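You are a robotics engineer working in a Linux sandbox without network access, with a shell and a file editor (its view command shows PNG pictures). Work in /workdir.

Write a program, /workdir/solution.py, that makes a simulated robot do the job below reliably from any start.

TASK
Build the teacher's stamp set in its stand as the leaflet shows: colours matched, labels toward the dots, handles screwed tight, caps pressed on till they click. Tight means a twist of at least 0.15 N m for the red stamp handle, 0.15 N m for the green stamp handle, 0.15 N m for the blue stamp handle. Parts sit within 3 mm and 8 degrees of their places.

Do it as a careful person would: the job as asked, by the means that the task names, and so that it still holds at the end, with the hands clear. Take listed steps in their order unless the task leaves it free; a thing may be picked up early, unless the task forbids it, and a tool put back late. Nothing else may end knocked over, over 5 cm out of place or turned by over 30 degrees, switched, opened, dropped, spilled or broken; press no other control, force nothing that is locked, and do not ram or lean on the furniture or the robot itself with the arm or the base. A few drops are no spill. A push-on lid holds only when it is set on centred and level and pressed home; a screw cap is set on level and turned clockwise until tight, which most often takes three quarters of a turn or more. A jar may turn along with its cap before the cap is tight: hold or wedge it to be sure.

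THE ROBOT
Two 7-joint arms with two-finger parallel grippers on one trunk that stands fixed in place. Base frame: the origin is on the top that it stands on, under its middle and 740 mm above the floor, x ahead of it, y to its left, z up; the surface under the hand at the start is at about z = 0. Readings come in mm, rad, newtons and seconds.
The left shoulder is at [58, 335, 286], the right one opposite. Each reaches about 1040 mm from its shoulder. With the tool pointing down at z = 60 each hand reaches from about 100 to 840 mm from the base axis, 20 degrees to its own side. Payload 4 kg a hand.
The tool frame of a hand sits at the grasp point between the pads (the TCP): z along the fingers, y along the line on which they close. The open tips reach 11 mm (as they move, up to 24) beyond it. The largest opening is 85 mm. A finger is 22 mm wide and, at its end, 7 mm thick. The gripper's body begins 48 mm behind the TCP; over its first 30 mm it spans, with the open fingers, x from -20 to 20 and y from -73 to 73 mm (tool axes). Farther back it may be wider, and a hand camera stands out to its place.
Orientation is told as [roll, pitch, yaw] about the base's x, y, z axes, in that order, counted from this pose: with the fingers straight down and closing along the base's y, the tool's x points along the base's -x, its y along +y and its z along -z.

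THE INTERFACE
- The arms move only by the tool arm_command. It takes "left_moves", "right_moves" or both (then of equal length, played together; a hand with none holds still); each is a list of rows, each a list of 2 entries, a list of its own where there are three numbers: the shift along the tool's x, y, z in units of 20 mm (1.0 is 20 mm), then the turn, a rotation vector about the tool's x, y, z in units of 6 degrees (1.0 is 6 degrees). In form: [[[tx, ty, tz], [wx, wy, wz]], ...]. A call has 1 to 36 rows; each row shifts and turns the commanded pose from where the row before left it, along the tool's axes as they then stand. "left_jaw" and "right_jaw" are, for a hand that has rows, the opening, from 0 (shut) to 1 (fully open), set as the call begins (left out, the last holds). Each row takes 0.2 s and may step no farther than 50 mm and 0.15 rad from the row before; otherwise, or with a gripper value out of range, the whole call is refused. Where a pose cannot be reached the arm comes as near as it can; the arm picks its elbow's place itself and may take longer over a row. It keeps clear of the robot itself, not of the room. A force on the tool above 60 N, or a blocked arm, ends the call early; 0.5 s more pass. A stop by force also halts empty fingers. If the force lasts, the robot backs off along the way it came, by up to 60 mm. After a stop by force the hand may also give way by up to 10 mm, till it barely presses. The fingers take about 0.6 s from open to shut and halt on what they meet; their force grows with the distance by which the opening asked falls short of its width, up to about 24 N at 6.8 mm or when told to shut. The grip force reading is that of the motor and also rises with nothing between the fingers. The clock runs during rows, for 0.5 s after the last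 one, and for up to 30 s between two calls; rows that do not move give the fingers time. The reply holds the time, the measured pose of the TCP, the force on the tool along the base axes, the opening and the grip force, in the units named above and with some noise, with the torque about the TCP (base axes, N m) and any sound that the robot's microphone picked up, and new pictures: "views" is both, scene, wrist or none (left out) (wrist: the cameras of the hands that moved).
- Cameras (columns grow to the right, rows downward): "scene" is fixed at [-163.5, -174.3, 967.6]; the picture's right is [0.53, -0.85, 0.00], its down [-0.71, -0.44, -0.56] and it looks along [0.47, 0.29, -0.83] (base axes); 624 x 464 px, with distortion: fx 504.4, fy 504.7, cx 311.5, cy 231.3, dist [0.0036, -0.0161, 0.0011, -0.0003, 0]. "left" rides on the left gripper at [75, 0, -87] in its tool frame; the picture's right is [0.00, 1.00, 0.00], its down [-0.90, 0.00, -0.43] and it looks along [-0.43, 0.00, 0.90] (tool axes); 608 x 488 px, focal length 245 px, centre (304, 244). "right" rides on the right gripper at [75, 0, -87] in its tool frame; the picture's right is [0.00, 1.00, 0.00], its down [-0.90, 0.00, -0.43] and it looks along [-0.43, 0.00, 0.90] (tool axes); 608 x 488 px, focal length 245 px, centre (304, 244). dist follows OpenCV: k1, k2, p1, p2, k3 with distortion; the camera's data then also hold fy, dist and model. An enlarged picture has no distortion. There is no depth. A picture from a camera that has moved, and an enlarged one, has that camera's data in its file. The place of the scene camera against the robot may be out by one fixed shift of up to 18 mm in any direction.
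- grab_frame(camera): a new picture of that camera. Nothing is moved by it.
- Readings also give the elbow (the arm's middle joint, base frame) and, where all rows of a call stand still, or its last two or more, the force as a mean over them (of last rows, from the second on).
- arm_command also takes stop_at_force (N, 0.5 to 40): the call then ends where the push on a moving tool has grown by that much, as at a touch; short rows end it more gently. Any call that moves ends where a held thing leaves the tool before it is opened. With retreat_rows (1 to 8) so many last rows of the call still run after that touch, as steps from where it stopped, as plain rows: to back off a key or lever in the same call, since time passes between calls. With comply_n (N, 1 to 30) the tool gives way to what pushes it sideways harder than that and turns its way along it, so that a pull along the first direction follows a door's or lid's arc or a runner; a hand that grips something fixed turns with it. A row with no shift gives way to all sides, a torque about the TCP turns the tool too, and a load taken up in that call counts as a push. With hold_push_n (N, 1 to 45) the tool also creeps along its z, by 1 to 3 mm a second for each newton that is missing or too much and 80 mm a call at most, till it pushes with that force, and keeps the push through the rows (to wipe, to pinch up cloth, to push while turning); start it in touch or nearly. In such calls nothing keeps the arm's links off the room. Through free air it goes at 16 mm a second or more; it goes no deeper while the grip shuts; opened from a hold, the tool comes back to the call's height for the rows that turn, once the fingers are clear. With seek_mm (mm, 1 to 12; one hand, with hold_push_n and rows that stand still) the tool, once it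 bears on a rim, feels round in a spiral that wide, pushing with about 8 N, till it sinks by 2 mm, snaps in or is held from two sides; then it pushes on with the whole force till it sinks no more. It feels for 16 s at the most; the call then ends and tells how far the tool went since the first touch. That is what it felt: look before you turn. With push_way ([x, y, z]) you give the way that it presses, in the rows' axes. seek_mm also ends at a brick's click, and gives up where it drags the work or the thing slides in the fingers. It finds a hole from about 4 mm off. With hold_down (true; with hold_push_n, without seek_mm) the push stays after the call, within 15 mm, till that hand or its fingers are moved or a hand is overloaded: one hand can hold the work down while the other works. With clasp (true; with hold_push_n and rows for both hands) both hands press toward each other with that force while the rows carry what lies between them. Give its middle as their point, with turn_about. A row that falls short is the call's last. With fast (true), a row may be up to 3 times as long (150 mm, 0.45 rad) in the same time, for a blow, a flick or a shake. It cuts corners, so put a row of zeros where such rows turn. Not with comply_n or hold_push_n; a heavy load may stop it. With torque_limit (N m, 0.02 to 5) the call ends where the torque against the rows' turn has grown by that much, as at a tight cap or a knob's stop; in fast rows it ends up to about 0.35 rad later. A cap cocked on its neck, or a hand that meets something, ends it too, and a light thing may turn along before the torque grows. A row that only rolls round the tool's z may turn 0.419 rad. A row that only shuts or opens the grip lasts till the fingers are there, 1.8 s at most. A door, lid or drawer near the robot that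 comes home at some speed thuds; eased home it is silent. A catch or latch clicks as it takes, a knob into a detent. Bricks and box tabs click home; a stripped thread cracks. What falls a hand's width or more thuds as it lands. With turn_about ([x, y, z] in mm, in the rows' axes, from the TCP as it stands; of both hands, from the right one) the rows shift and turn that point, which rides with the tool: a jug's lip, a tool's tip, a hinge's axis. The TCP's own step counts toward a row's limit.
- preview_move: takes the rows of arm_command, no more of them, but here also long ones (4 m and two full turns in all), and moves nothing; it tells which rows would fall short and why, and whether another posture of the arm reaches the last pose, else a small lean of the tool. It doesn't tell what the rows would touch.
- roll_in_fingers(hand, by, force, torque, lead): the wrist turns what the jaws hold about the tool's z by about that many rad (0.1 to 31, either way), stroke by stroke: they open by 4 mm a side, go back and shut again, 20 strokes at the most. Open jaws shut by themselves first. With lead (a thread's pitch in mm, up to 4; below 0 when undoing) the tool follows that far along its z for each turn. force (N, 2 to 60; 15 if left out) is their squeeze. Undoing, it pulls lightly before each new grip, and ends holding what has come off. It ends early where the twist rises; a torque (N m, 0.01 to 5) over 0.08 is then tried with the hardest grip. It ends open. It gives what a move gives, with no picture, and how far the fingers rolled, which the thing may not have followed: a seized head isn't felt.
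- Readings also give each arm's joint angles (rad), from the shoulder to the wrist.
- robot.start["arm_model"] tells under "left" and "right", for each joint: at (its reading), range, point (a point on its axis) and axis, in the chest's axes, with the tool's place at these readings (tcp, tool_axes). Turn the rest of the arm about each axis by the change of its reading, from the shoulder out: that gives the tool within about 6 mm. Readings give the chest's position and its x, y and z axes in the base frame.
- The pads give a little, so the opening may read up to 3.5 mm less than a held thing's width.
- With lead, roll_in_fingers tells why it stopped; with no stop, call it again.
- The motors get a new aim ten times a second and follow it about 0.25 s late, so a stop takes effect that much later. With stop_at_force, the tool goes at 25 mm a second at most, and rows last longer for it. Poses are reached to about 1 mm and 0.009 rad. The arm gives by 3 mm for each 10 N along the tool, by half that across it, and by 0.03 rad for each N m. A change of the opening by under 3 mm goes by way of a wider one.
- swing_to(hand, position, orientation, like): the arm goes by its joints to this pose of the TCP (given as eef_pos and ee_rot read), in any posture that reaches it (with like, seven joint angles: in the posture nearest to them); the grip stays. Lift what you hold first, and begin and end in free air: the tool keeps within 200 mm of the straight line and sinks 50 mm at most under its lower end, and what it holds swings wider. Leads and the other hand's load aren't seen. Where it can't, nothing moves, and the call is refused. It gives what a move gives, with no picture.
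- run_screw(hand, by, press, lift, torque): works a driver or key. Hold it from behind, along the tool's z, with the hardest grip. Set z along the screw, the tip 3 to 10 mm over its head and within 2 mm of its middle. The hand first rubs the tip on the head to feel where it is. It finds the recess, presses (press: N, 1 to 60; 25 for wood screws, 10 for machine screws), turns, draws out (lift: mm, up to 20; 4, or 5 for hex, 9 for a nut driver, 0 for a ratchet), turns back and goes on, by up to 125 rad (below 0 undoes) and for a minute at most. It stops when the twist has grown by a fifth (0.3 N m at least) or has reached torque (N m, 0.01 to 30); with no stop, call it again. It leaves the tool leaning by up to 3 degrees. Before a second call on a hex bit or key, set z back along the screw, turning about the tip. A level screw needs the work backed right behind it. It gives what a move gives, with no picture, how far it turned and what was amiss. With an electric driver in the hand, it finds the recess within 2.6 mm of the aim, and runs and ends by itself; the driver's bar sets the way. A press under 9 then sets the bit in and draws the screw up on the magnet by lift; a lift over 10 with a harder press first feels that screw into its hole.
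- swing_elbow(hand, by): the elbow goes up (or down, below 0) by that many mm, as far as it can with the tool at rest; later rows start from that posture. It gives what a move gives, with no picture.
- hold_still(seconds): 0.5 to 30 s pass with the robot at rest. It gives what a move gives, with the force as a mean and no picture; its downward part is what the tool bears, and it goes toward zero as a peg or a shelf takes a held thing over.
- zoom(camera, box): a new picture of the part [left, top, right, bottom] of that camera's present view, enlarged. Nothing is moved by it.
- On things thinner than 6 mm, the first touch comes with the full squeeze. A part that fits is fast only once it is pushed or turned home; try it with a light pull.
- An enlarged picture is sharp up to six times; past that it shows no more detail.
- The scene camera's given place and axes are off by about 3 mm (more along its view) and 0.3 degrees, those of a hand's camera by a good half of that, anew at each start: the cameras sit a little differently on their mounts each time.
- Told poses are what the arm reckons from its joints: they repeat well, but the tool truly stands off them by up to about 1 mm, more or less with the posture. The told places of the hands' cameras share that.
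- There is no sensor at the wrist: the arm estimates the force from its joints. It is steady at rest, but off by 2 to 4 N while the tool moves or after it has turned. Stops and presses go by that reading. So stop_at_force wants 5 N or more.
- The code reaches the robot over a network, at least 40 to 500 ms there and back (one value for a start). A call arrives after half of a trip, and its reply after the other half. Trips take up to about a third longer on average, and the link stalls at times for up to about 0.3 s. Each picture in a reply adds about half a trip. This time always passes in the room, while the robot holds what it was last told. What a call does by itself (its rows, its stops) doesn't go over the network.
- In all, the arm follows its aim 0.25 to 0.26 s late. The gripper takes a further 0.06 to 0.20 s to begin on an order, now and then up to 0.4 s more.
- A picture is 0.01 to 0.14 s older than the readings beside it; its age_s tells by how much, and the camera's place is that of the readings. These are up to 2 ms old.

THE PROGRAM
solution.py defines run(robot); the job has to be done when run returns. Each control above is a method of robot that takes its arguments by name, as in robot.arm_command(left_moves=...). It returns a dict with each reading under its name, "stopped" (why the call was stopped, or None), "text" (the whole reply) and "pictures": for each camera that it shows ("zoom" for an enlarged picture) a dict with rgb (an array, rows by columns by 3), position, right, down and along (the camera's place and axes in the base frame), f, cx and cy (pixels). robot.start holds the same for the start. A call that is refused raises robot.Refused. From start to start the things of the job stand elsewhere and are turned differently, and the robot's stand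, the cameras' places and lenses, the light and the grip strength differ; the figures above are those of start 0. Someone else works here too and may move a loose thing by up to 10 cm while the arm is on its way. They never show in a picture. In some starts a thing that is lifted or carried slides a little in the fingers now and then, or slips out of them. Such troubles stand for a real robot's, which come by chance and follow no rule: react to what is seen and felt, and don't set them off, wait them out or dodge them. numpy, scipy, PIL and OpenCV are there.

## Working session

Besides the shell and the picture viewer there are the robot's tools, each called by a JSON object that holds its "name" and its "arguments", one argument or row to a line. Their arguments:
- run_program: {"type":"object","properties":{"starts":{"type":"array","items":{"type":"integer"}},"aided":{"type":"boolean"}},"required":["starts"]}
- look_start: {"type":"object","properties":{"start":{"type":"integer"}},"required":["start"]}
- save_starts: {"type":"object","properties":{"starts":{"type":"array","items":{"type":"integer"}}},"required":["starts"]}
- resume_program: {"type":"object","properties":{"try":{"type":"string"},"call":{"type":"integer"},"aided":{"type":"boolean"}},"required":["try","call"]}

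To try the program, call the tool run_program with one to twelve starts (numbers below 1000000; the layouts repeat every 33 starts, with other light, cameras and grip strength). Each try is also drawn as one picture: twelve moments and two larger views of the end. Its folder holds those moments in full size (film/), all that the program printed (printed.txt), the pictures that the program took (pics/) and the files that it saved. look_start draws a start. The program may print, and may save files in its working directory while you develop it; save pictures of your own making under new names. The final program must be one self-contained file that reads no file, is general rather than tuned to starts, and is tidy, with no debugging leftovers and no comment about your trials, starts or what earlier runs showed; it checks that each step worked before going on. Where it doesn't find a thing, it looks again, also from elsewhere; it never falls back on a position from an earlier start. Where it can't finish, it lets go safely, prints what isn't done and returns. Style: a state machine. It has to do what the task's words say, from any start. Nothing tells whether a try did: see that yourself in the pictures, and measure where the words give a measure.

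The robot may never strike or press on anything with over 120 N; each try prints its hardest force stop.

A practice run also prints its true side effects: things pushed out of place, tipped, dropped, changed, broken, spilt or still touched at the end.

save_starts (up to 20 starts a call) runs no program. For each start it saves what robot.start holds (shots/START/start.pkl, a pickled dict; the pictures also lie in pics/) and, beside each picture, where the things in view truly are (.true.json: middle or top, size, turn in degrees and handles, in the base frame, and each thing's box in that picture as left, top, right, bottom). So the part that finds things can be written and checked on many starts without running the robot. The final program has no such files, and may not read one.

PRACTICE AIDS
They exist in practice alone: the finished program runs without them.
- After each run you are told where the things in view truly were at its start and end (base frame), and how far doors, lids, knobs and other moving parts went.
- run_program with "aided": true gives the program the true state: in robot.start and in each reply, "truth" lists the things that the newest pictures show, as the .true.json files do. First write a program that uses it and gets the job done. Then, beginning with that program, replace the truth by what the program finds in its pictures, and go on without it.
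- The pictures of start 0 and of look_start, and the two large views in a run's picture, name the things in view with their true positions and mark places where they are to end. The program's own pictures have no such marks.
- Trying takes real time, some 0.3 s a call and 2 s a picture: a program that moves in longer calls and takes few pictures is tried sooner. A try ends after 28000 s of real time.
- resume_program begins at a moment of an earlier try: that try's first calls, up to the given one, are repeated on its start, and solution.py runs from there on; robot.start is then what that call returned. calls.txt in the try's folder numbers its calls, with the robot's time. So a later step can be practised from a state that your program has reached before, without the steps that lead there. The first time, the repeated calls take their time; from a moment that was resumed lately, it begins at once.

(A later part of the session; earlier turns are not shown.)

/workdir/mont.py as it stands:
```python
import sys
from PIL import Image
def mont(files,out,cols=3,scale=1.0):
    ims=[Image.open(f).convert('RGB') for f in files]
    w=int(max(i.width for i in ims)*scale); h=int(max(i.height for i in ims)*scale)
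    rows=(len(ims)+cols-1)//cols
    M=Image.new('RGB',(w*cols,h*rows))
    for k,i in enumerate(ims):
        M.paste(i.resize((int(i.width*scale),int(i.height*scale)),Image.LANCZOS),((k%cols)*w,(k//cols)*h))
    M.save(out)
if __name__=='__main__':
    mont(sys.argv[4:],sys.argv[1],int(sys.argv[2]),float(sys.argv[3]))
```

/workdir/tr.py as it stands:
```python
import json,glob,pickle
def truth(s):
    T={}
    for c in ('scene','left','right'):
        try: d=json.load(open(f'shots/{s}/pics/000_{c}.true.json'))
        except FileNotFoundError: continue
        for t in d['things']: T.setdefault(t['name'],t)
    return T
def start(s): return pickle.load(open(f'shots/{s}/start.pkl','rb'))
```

```bash
cd /workdir; cat > maps.py <<'E'
from tr import *
import numpy as np, cv2, sys
def draw(s,sc=0.42):
    T=truth(s); 
    for k in (s+33,):
        for n,t in truth(k).items(): T.setdefault(n,t)
    W,H=620,420
    im=np.full((H,W,3),255,np.uint8)
    def P(x,y): return (int(W/2-y*sc),int(H-30-x*sc))
    for y in (330,-330): cv2.circle(im,P(60,y),int(46*sc),(128,128,128),-1)
    cv2.circle(im,P(0,0),3,(0,0,0),-1)
    for g in range(-700,800,100):
        cv2.line(im,P(-50,g),P(900,g),(235,235,235)); 
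    for g in range(0,1000,100): cv2.line(im,P(g,-700),P(g,700),(235,235,235))
    for n,t in T.items():
        col=(0,0,220) if 'red' in n else (0,160,0) if 'green' in n else (220,0,0) if 'blue' in n else (0,0,0)
        if 'shirt' in n: col=(200,200,0)
        if 'ink' in n: col=(200,0,200)
        c=t['centre'];a=np.radians(t['yaw']);sx,sy=t['size'][:2]
        R=np.array([[np.cos(a),-np.sin(a)],[np.sin(a),np.cos(a)]])
        pts=[P(*(np.array(c[:2])+R@np.array([i*sx/2,j*sy/2]))) for i,j in ((1,1),(1,-1),(-1,-1),(-1,1))]
        if 'cap' in n: cv2.circle(im,P(*c[:2]),int(13*sc),col,1)
        elif 'stamp handle' in n: cv2.circle(im,P(*c[:2]),int(14*sc),col,-1)
        elif 'mount' in n: cv2.fillPoly(im,[np.array(pts)],col)
        else: cv2.polylines(im,[np.array(pts)],True,col,1)
        if t['tilt']>3: cv2.putText(im,str(t['tilt']),(P(*c[:2])[0]+8,P(*c[:2])[1]),0,0.45,(0,0,0),1)
    cv2.putText(im,str(s),(5,20),0,0.7,(0,0,0),2)
    cv2.rectangle(im,(0,0),(W-1,H-1),(0,0,0))
    return im
for k,rng in enumerate((range(0,12),range(12,24),range(24,36))):
    ims=[draw(s) for s in rng]
    cv2.imwrite(f'v/map{k}.png',np.vstack([np.hstack(ims[i:i+3]) for i in range(0,12,3)]))
E
python3 maps.py; python3 -c "
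from tr import *
for s in range(33):
    T=truth(s)
    print(s,[(n,t['tilt'],t['foot_top_z']) for n,t in T.items() if t['tilt']>0 and 'shirt' not in n])
sz={}
for s in range(40):
    for n,t in truth(s).items(): sz.setdefault(n,set()).add(tuple(t['size']))
for n in sz: print(n,sz[n])
"
```

```text
0 [('small ink pad', 14, [0.0, 37.0])]
1 [('red stamp handle', 77, [-8.0, 40.0]), ('green picture cap', 29, [-3.0, 25.0])]
2 [('small ink pad', 10, [0.0, 34.0]), ('green stamp handle', 96, [-7.0, 39.0])]
3 [('small ink pad', 10, [0.0, 33.0]), ('green stamp handle', 83, [-9.0, 36.0])]
4 []
5 [('blue stamp handle', 95, [-5.0, 37.0])]
6 [('green stamp handle', 82, [-9.0, 36.0])]
7 [('red picture cap', 28, [-2.0, 25.0])]
8 []
9 []
10 []
11 []
12 [('small ink pad', 8, [0.0, 31.0])]
13 [('blue stamp handle', 84, [-6.0, 33.0])]
14 [('small ink pad', 10, [0.0, 33.0]), ('red stamp handle', 83, [-8.0, 35.0]), ('blue picture cap', 24, [-2.0, 23.0])]Traceback (most recent call last):
  File "/workdir/maps.py", line 31, in <module>
    ims=[draw(s) for s in rng]
         ~~~~^^^
  File "/workdir/maps.py", line 19, in draw
    c=t['centre'];a=np.radians(t['yaw']);sx,sy=t['size'][:2]
                               ~^^^^^^^
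KeyError: 'yaw'
Traceback (most recent call last):
  File "<string>", line 5, in <module>
    print(s,[(n,t['tilt'],t['foot_top_z']) for n,t in T.items() if t['tilt']>0 and 'shirt' not in n])
                                                                   ~^^^^^^^^
KeyError: 'tilt'
```

View /workdir/v/map0.png

```text
The path /workdir/v/map0.png does not exist. Please provide a valid path.
```

```bash
cd /workdir; python3 -c "
from tr import *
for s in range(40):
    for n,t in truth(s).items():
        if 'yaw' not in t: print(s,t)
"
sed -i "s/for t in d\['things'\]: T.setdefault(t\['name'\],t)/for t in d['things']:\n            if 'yaw' in t: T.setdefault(t['name'],t)/" tr.py
python3 maps.py; python3 -c "
from tr import *
for s in range(15,33):
    T=truth(s)
    print(s,[(n,t['tilt'],t['foot_top_z']) for n,t in T.items() if t['tilt']>0 and 'shirt' not in n])
sz={}
for s in range(40):
    for n,t in truth(s).items(): sz.setdefault(n,set()).add(tuple(t['size']))
for n in sz: print(n,sz[n])
"
```

```text
15 {'name': 'copier power switch', 'centre': [758.0, 360.0, 185.0], 'handles': [[758.0, 355.0, 187.0]], 'moves': 'turns', 'axis': [-1.0, 0.0, 0.0], 'pivot': [758.0, 370.0, 180.0], 'now': 50.0, 'shut_open': [0.0, 50.0], 'box': [428, 85, 437, 90]}
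20 {'name': 'blue printed t-shirt', 'centre': [315.0, -637.0, 37.0], 'corners': [[212.0, -591.0, 6.0], [305.0, -741.0, 11.0], [429.0, -662.0, 9.0], [343.0, -555.0, 15.0]], 'top_z': 117.0, 'own_corners': [[235.0, -645.0, 6.0], [308.0, -629.0, 5.0], [361.0, -737.0, 5.0], [259.0, -567.0, 5.0]], 'lies_open': 0.2, 'neck': [407.0, -661.0, 6.0], 'box': [390, 130, 446, 168]}
22 {'name': 'copier power switch', 'centre': [758.0, 160.0, 185.0], 'handles': [[758.0, 155.0, 187.0]], 'moves': 'turns', 'axis': [-1.0, 0.0, 0.0], 'pivot': [758.0, 170.0, 180.0], 'now': 50.0, 'shut_open': [0.0, 50.0]}
27 {'name': 'copier power switch', 'centre': [758.0, 410.0, 185.0], 'handles': [[758.0, 405.0, 187.0]], 'moves': 'turns', 'axis': [-1.0, 0.0, 0.0], 'pivot': [758.0, 420.0, 180.0], 'now': 50.0, 'shut_open': [0.0, 50.0], 'box': [403, 44, 413, 50]}
39 {'name': 'blue printed t-shirt', 'centre': [365.0, -287.0, 37.0], 'corners': [[262.0, -241.0, 6.0], [355.0, -391.0, 11.0], [479.0, -312.0, 9.0], [393.0, -205.0, 15.0]], 'top_z': 117.0, 'own_corners': [[285.0, -295.0, 6.0], [358.0, -279.0, 5.0], [411.0, -387.0, 5.0], [309.0, -217.0, 5.0]], 'lies_open': 0.2, 'neck': [457.0, -311.0, 6.0], 'box': [289, 66, 351, 97]}
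15 []
16 [('blue stamp handle', 84, [-6.0, 33.0])]
17 []
18 [('blue picture cap', 33, [0.0, 24.0])]
19 []
20 []
21 []
22 [('small ink pad', 14, [0.0, 34.0])]
23 [('blue picture cap', 23, [-2.0, 23.0])]
24 []
25 [('small ink pad', 16, [0.0, 35.0])]
26 [('small ink pad', 9, [0.0, 31.0]), ('red picture cap', 24, [-1.0, 23.0]), ('blue stamp handle', 88, [-3.0, 31.0])]
27 []
28 []
29 []
30 [('small ink pad', 10, [0.0, 33.0]), ('red stamp handle', 31, [-2.0, 58.0]), ('green picture cap', 28, [-1.0, 23.0])]
31 [('red stamp handle', 68, [-8.0, 47.0])]
32 [('blue picture cap', 31, [-2.0, 25.0])]
stamp stand {(160.0, 170.0, 30.0)}
red stamp die {(44.0, 30.0, 41.0)}
red stamp mount {(52.0, 38.0, 19.0)}
green stamp die {(44.0, 30.0, 41.0)}
green stamp mount {(52.0, 38.0, 19.0)}
blue stamp die {(44.0, 30.0, 41.0)}
blue stamp mount {(52.0, 38.0, 19.0)}
small ink pad {(48.0, 48.0, 22.0)}
red stamp handle {(29.0, 29.0, 52.0)}
red picture cap {(26.0, 26.0, 12.0)}
green stamp handle {(29.0, 29.0, 52.0)}
green picture cap {(26.0, 26.0, 12.0)}
blue stamp handle {(29.0, 29.0, 52.0)}
blue picture cap {(26.0, 26.0, 12.0)}
stamp set leaflet {(420.0, 193.0, 265.0)}
die tray {(250.0, 170.0, 12.0)}
handle board {(200.0, 190.0, 20.0)}
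```

View /workdir/v/map0.png

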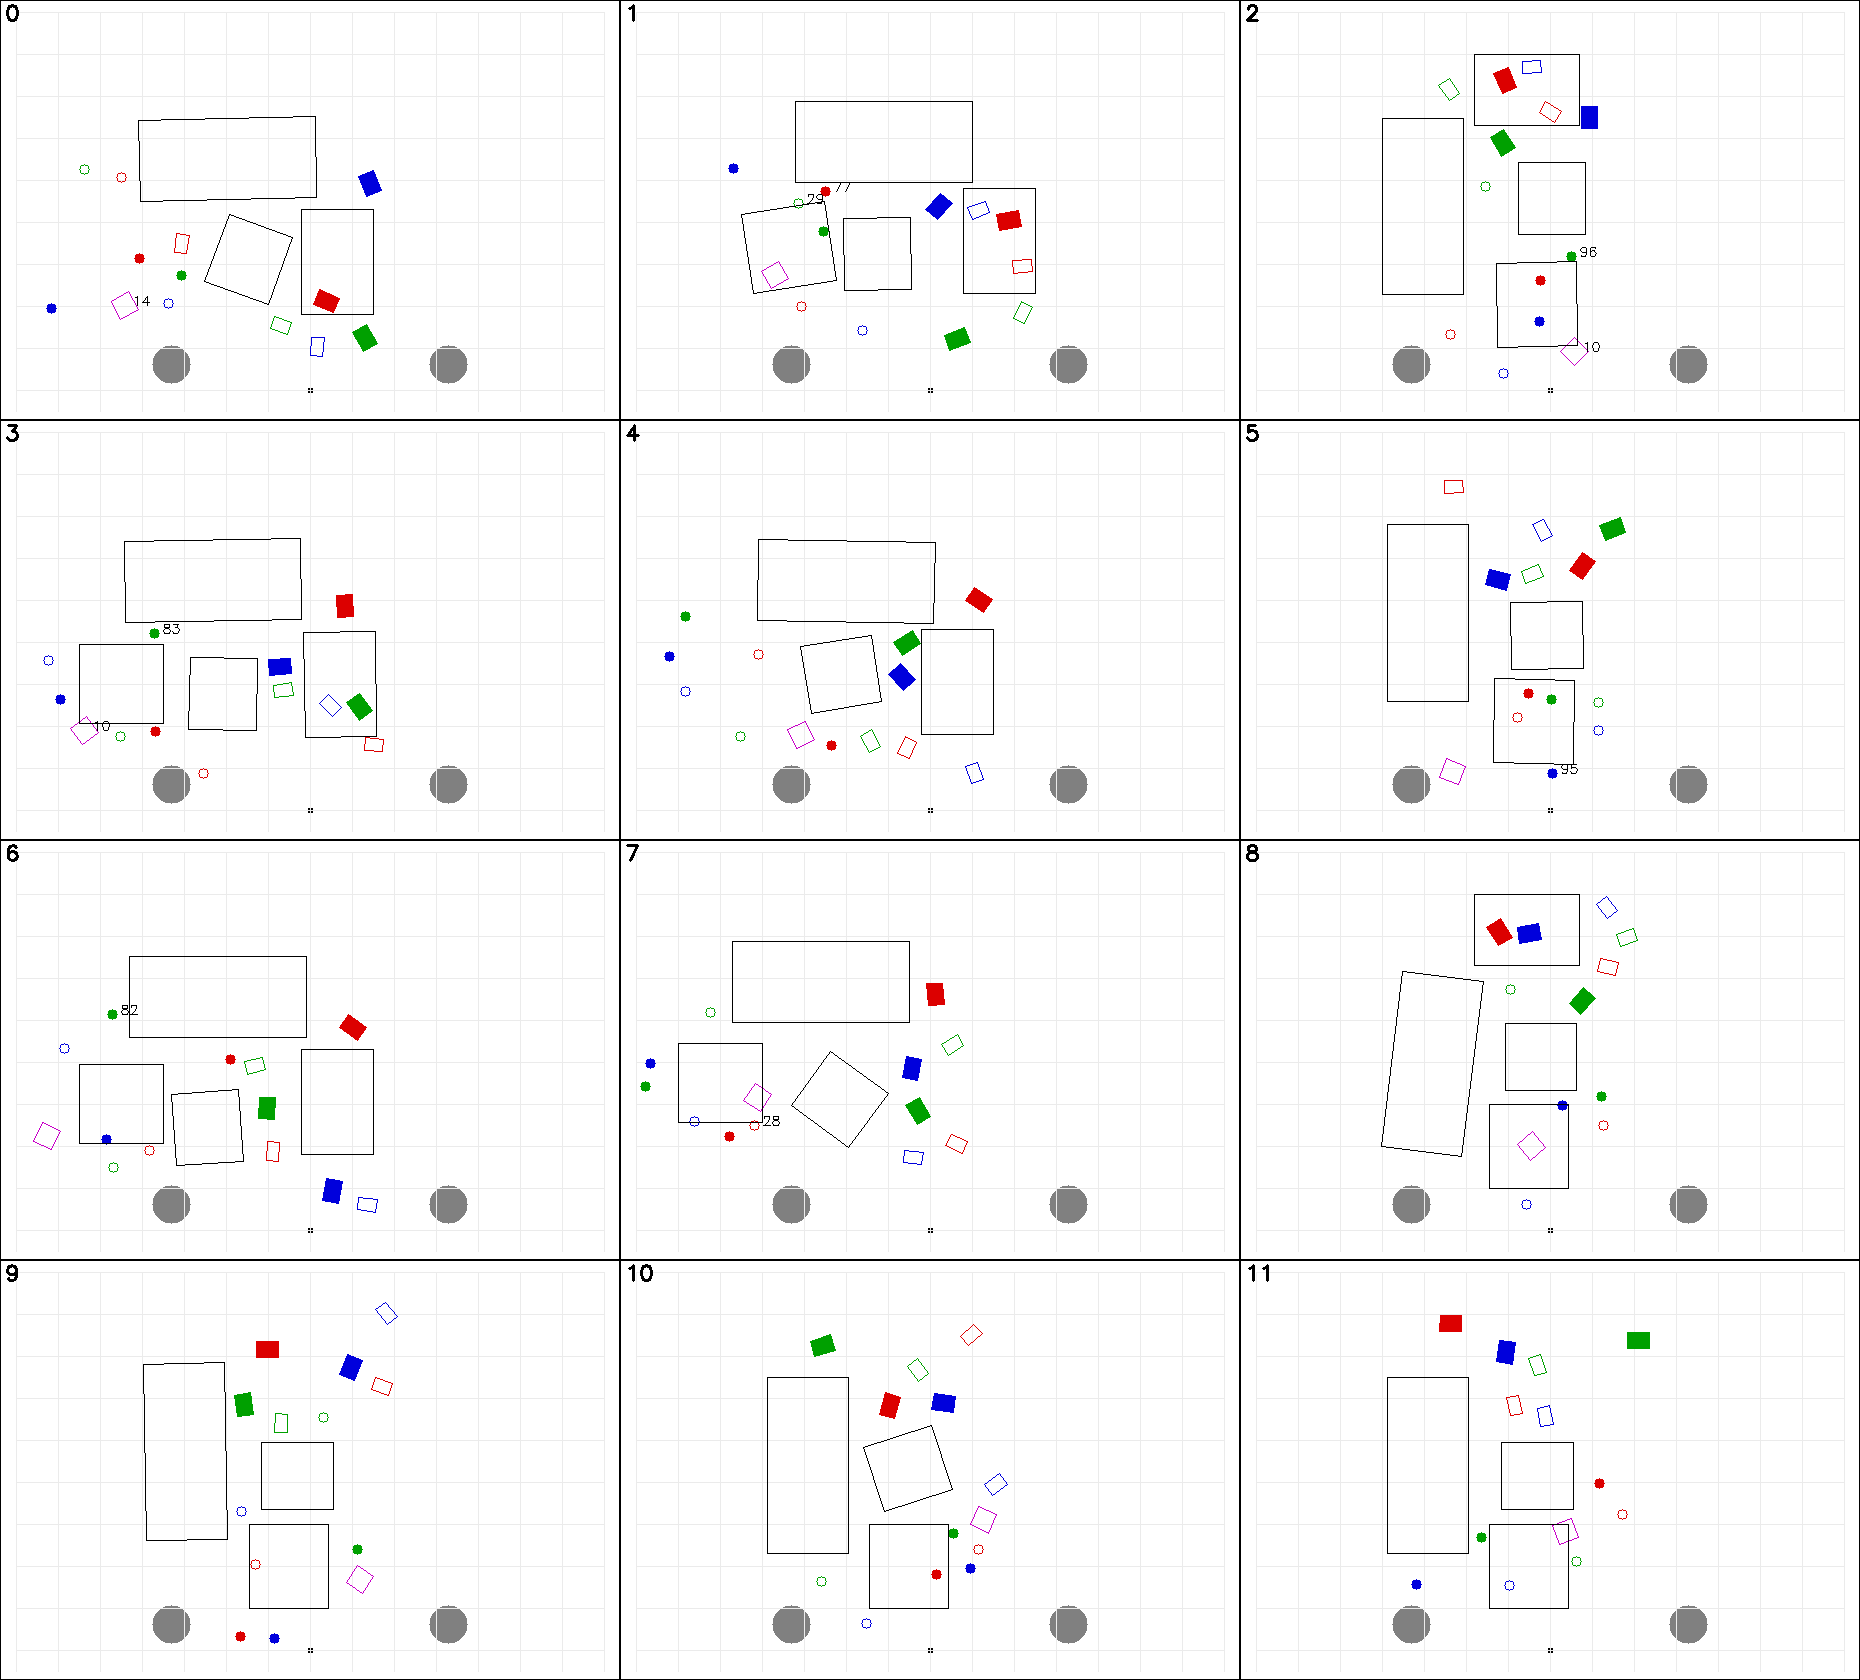

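View /workdir/v/map1.png

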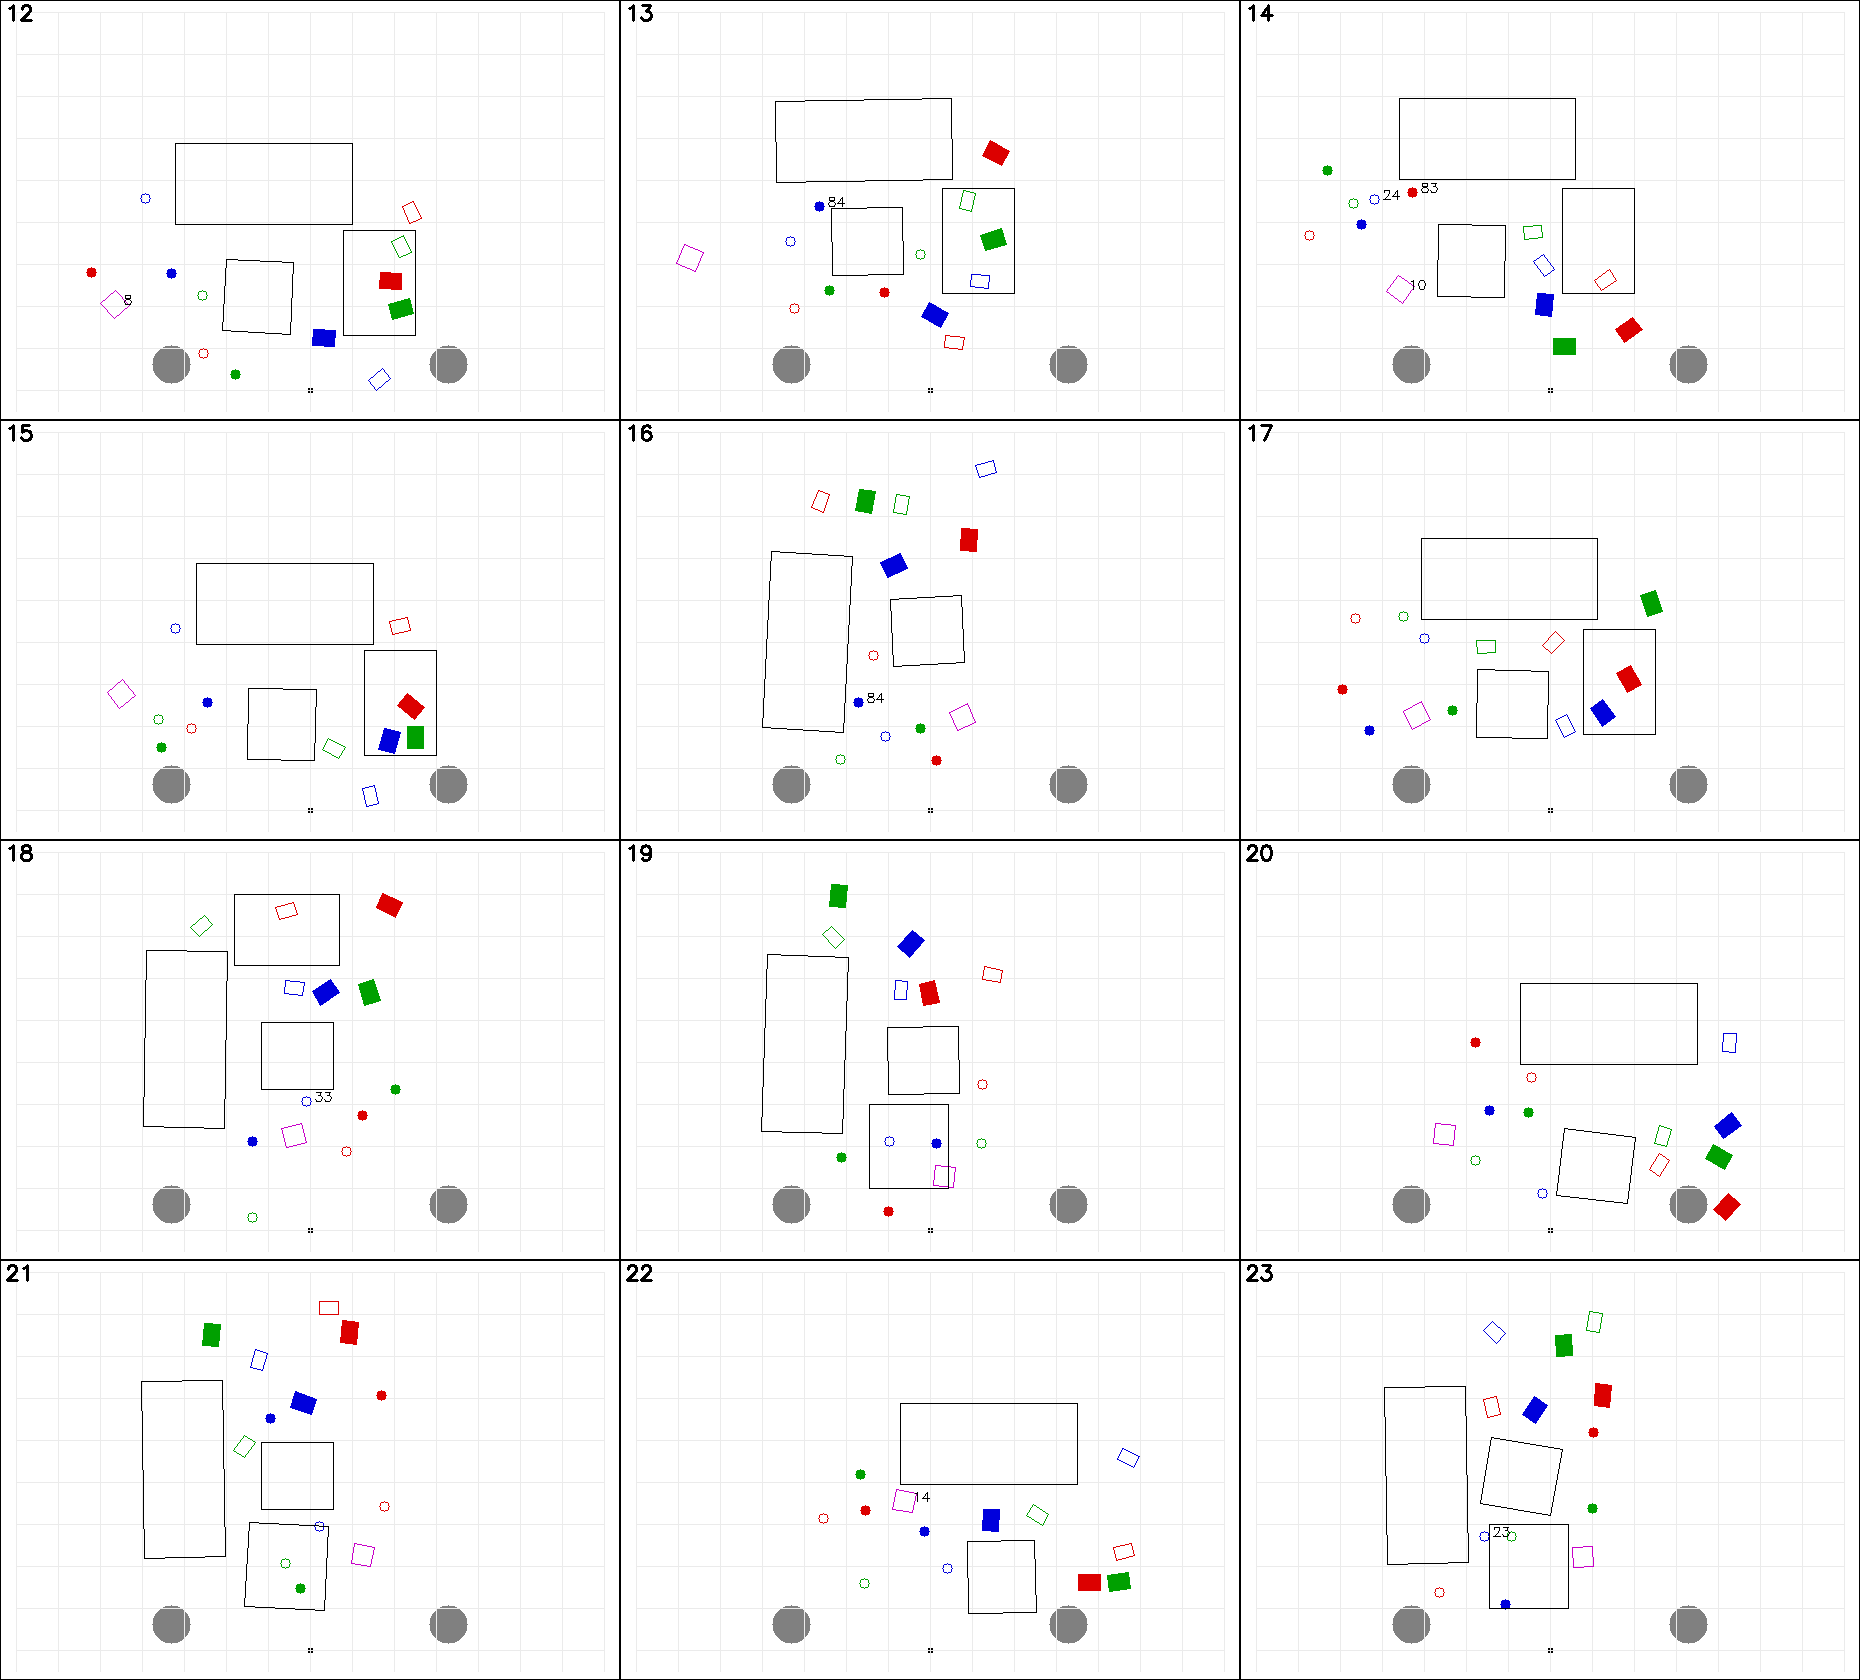

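View /workdir/v/map2.png

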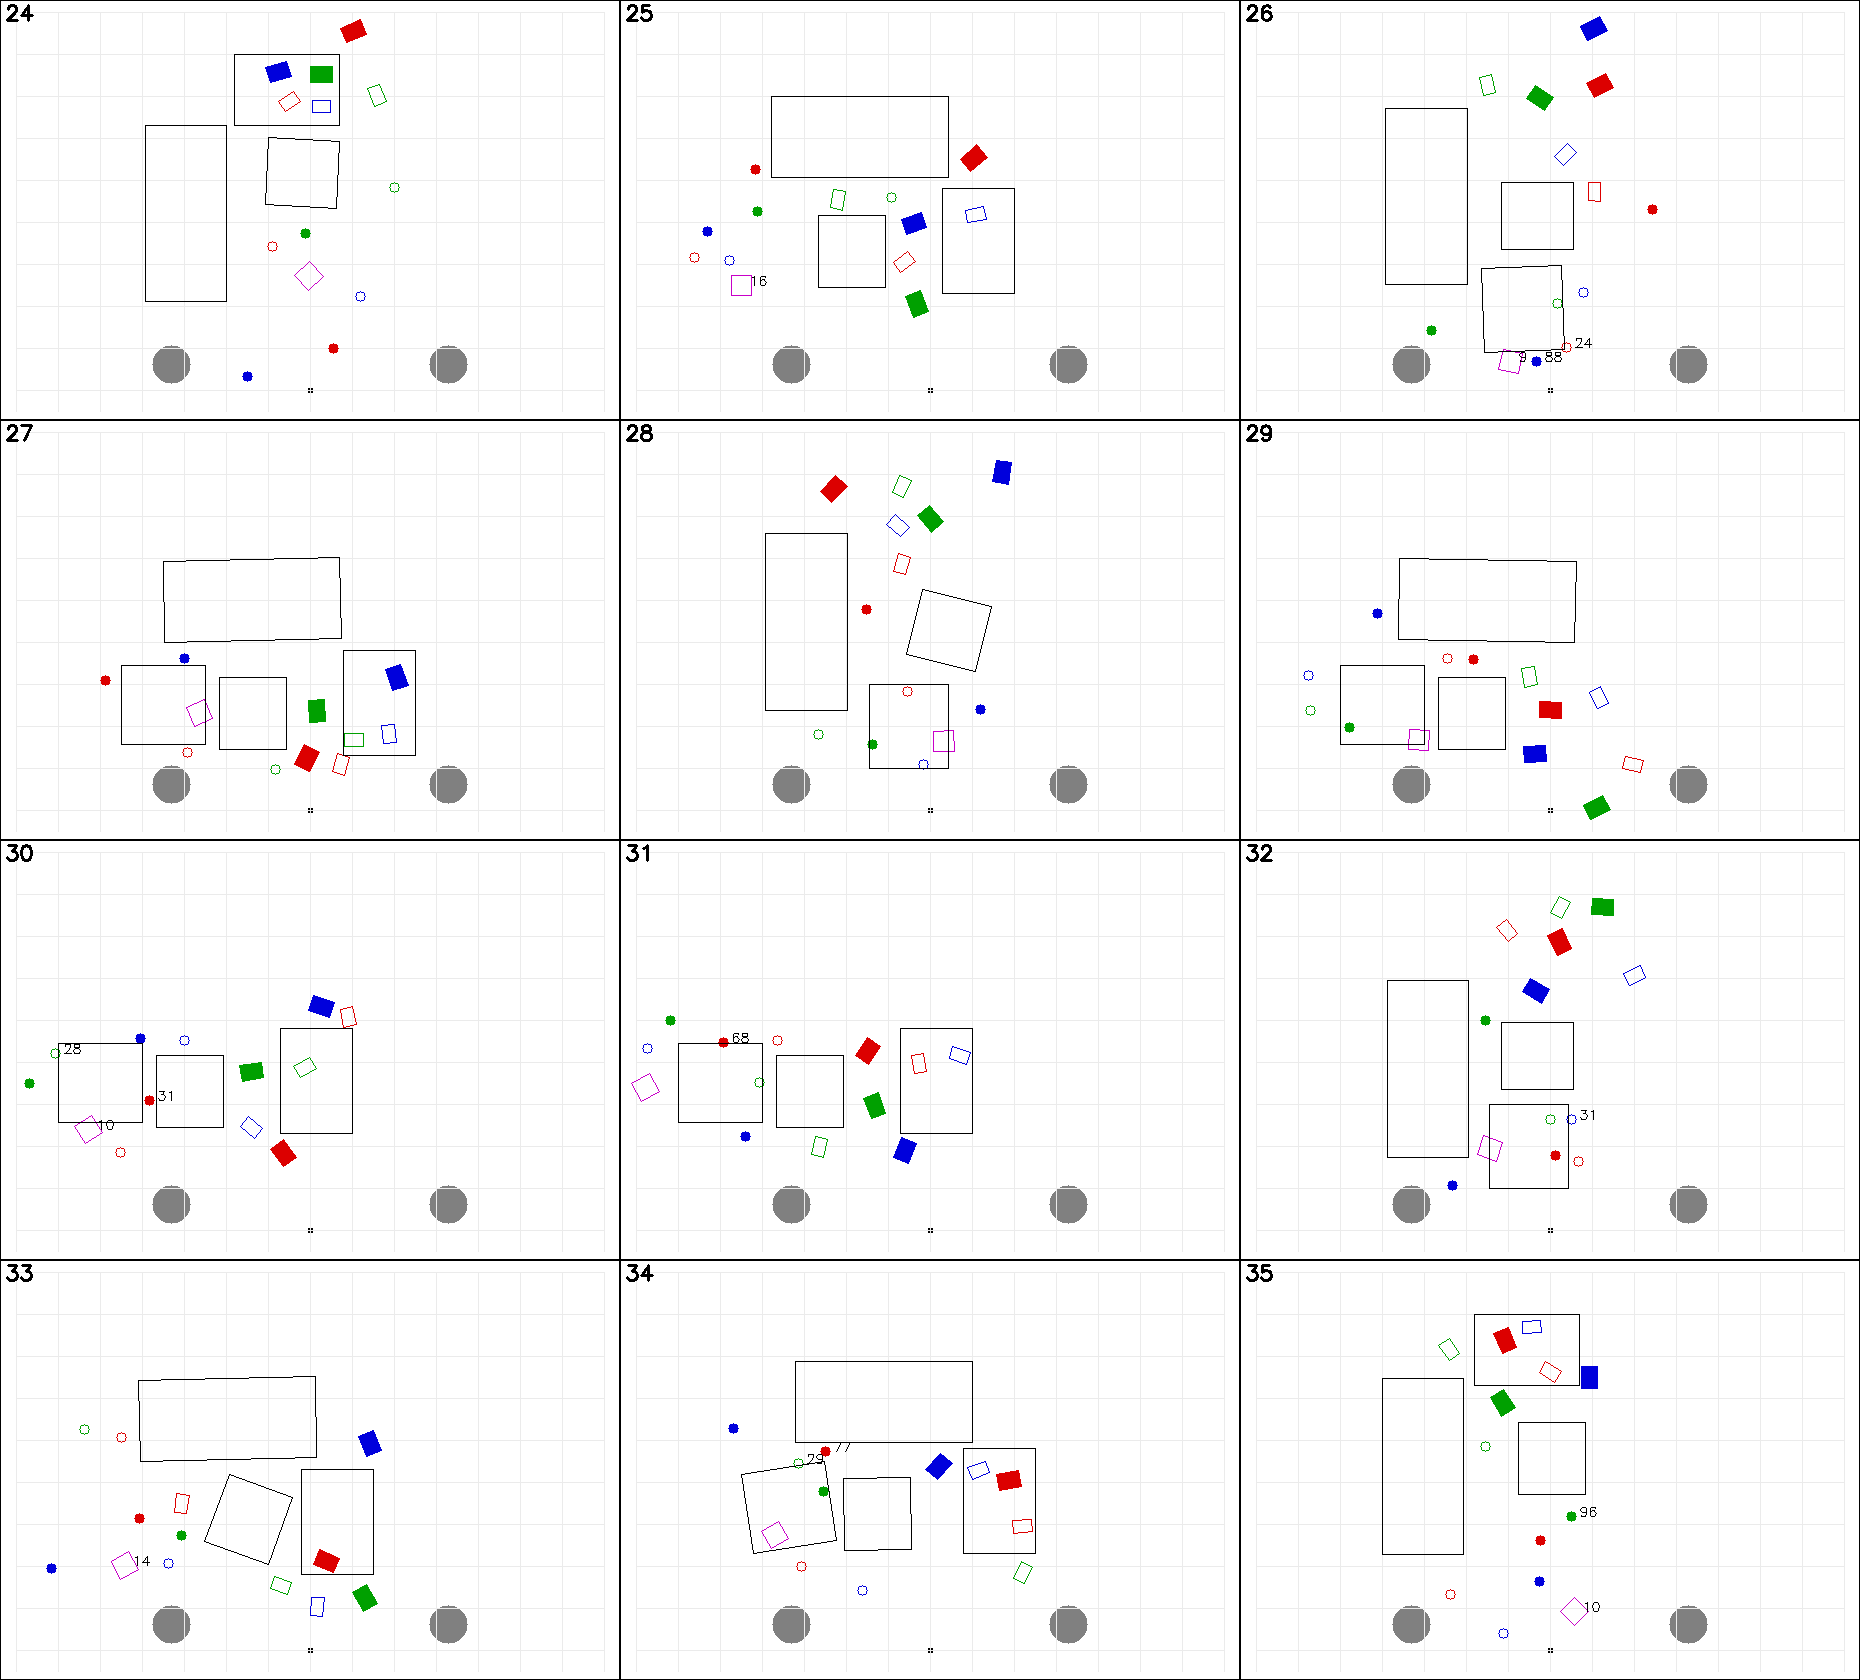

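```bash
cd /workdir; cat > solution.py <<'E'
import numpy as np
def run(robot):
    # look only
    for box in ([100,10,330,180],[100,20,220,110],[170,50,290,140],[220,10,340,100],[130,170,250,260],[190,130,310,220],[240,90,360,180],[250,200,410,320]):
        r=robot.zoom(camera='scene',box=box)
        print(r['text'], r['pictures']['zoom']['rgb'].shape, {k:v for k,v in r['pictures']['zoom'].items() if k!='rgb'})
E
python3 mont.py v/a.png 1 2 shots/5/pics/000_scene.png
```

```text
(no output)
```

{"name": "run_program", "arguments": {
  "starts": [5],
  "aided": true
}}

```text
start 5: the program ran to its end; ended at 1 s after 8 calls; force stops 0; side effects: none; picture: runs/003_start5/film.png
truly, at the start (base frame, mm): stamp stand middle [415.0, 7.0, 15.0], turned 1.0 degrees; red stamp die middle [770.0, 229.0, 21.0], turned -89.0 degrees; red stamp mount middle [581.0, -78.0, 10.0], turned -36.0 degrees; green stamp die middle [562.0, 42.0, 21.0], turned 111.0 degrees; green stamp mount middle [669.0, -149.0, 10.0], turned -70.0 degrees; blue stamp die middle [666.0, 18.0, 25.0], turned 27.0 degrees; blue stamp mount middle [548.0, 124.0, 10.0], turned -104.0 degrees; small ink pad middle [91.0, 232.0, 11.0], turned -22.0 degrees; red stamp handle middle [278.0, 51.0, 34.0], turned -23.0 degrees; red picture cap middle [221.0, 77.0, 14.0], turned 149.0 degrees; green stamp handle middle [264.0, -4.0, 34.0], turned -31.0 degrees; green picture cap middle [255.0, -116.0, 6.0], turned -123.0 degrees; blue stamp handle middle [87.0, -5.0, 16.0], turned 89.0 degrees; blue picture cap middle [189.0, -116.0, 6.0], turned -76.0 degrees; stamp set leaflet middle [469.0, 291.0, 133.0], turned 0.0 degrees; handle board middle [211.0, 38.0, 10.0],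 turned -1.0 degrees
truly, at the end (base frame, mm): stamp stand middle [415.0, 7.0, 15.0], turned 1.0 degrees; red stamp die middle [770.0, 229.0, 21.0], turned -89.0 degrees; red stamp mount middle [581.0, -78.0, 10.0], turned -36.0 degrees; green stamp die middle [562.0, 42.0, 21.0], turned 111.0 degrees; green stamp mount middle [669.0, -149.0, 10.0], turned -70.0 degrees; blue stamp die middle [666.0, 18.0, 25.0], turned 27.0 degrees; blue stamp mount middle [548.0, 124.0, 10.0], turned -104.0 degrees; small ink pad middle [91.0, 232.0, 11.0], turned -22.0 degrees; red stamp handle middle [278.0, 51.0, 34.0], turned -23.0 degrees; red picture cap middle [221.0, 77.0, 14.0], turned 149.0 degrees; green stamp handle middle [264.0, -4.0, 34.0], turned -31.0 degrees; green picture cap middle [255.0, -116.0, 6.0], turned -123.0 degrees; blue stamp handle middle [87.0, -5.0, 16.0], turned 89.0 degrees; blue picture cap middle [189.0, -116.0, 6.0], turned -76.0 degrees; stamp set leaflet middle [469.0, 291.0, 133.0], turned 0.0 degrees; handle board middle [211.0, 38.0, 10.0], turned -1.0 degrees
2.69 times; it has an f, cx and cy of its own (458, 624, 3) {'position': array([ -90.6, -275.4,  804.2]), 'right': array([ 0.5438, -0.8392,  0.    ]), 'down': array([-0.6539, -0.4237, -0.6268]), 'along': array([ 0.526 ,  0.3408, -0.7792]), 'f': 1363.9, 'cx': 571.8, 'cy': 596.4, 'age_s': 0.04}
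5.07 times; it has an f, cx and cy of its own (458, 624, 3) {'position': array([ -90.6, -275.4,  804.2]), 'right': array([ 0.5438, -0.8392,  0.    ]), 'down': array([-0.6539, -0.4237, -0.6268]), 'along': array([ 0.526 ,  0.3408, -0.7792]), 'f': 2573.0, 'cx': 1081.3, 'cy': 1074.0, 'age_s': 0.023}
5.09 times; it has an f, cx and cy of its own (458, 624, 3) {'position': array([ -90.6, -275.4,  804.2]), 'right': array([ 0.5438, -0.8392,  0.    ]), 'down': array([-0.6539, -0.4237, -0.6268]), 'along': array([ 0.526 ,  0.3408, -0.7792]), 'f': 2580.0, 'cx': 726.7, 'cy': 923.0, 'age_s': 0.02}
5.08 times; it has an f, cx and cy of its own (458, 624, 3) {'position': array([ -90.6, -275.4,  804.2]), 'right': array([ 0.5438, -0.8392,  0.    ]), 'down': array([-0.6539, -0.4237, -0.6268]), 'along': array([ 0.526 ,  0.3408, -0.7792]), 'f': 2577.7, 'cx': 472.1, 'cy': 1126.0, 'age_s': 0.036}
5.09 times; it has an f, cx and cy of its own (458, 624, 3) {'position': array([ -90.6, -275.4,  804.2]), 'right': array([ 0.5438, -0.8392,  0.    ]), 'down': array([-0.6539, -0.4237, -0.6268]), 'along': array([ 0.526 ,  0.3408, -0.7792]), 'f': 2582.4, 'cx': 930.4, 'cy': 312.1, 'age_s': 0.02}
5.09 times; it has an f, cx and cy of its own (458, 624, 3) {'position': array([ -90.6, -275.4,  804.2]), 'right': array([ 0.5438, -0.8392,  0.    ]), 'down': array([-0.6539, -0.4237, -0.6268]), 'along': array([ 0.526 ,  0.3408, -0.7792]), 'f': 2582.4, 'cx': 625.0, 'cy': 515.9, 'age_s': 0.036}
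5.09 times; it has an f, cx and cy of its own (458, 624, 3) {'position': array([ -90.6, -275.4,  804.2]), 'right': array([ 0.5438, -0.8392,  0.    ]), 'down': array([-0.6539, -0.4237, -0.6268]), 'along': array([ 0.526 ,  0.3408, -0.7792]), 'f': 2582.4, 'cx': 370.3, 'cy': 719.6, 'age_s': 0.02}
3.82 times; it has an f, cx and cy of its own (458, 624, 3) {'position': array([ -90.6, -275.4,  804.2]), 'right': array([ 0.5438, -0.8392,  0.    ]), 'down': array([-0.6539, -0.4237, -0.6268]), 'along': array([ 0.526 ,  0.3408, -0.7792]), 'f': 1938.1, 'cx': 241.1, 'cy': 119.5, 'age_s': 0.026}
```

```bash
cd /workdir; ls runs/003_start5 runs/003_start5/*/; cat runs/003_start5/calls.txt; python3 mont.py v/a.png 3 1 runs/003_start5/pics/*zoom.png
```

```text
runs/003_start5:
calls.txt
film
film.png
pics
printed.txt
solution.py

runs/003_start5/film/:
00_0s.png
01_0s.png
02_0s.png
03_0s.png
04_0s.png
05_0s.png
06_1s.png
07_1s.png
08_1s.png
09_1s.png
10_1s.png
11_1s.png

runs/003_start5/pics/:
000_left.json
000_left.png
000_right.json
000_right.png
000_scene.json
000_scene.png
001_zoom.json
001_zoom.png
002_zoom.json
002_zoom.png
003_zoom.json
003_zoom.png
004_zoom.json
004_zoom.png
005_zoom.json
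005_zoom.png
006_zoom.json
006_zoom.png
007_zoom.json
007_zoom.png
008_zoom.json
008_zoom.png
1 0.1 s zoom
2 0.3 s zoom
3 0.5 s zoom
4 0.6 s zoom
5 0.8 s zoom
6 0.9 s zoom
7 1.1 s zoom
8 1.2 s zoom
```

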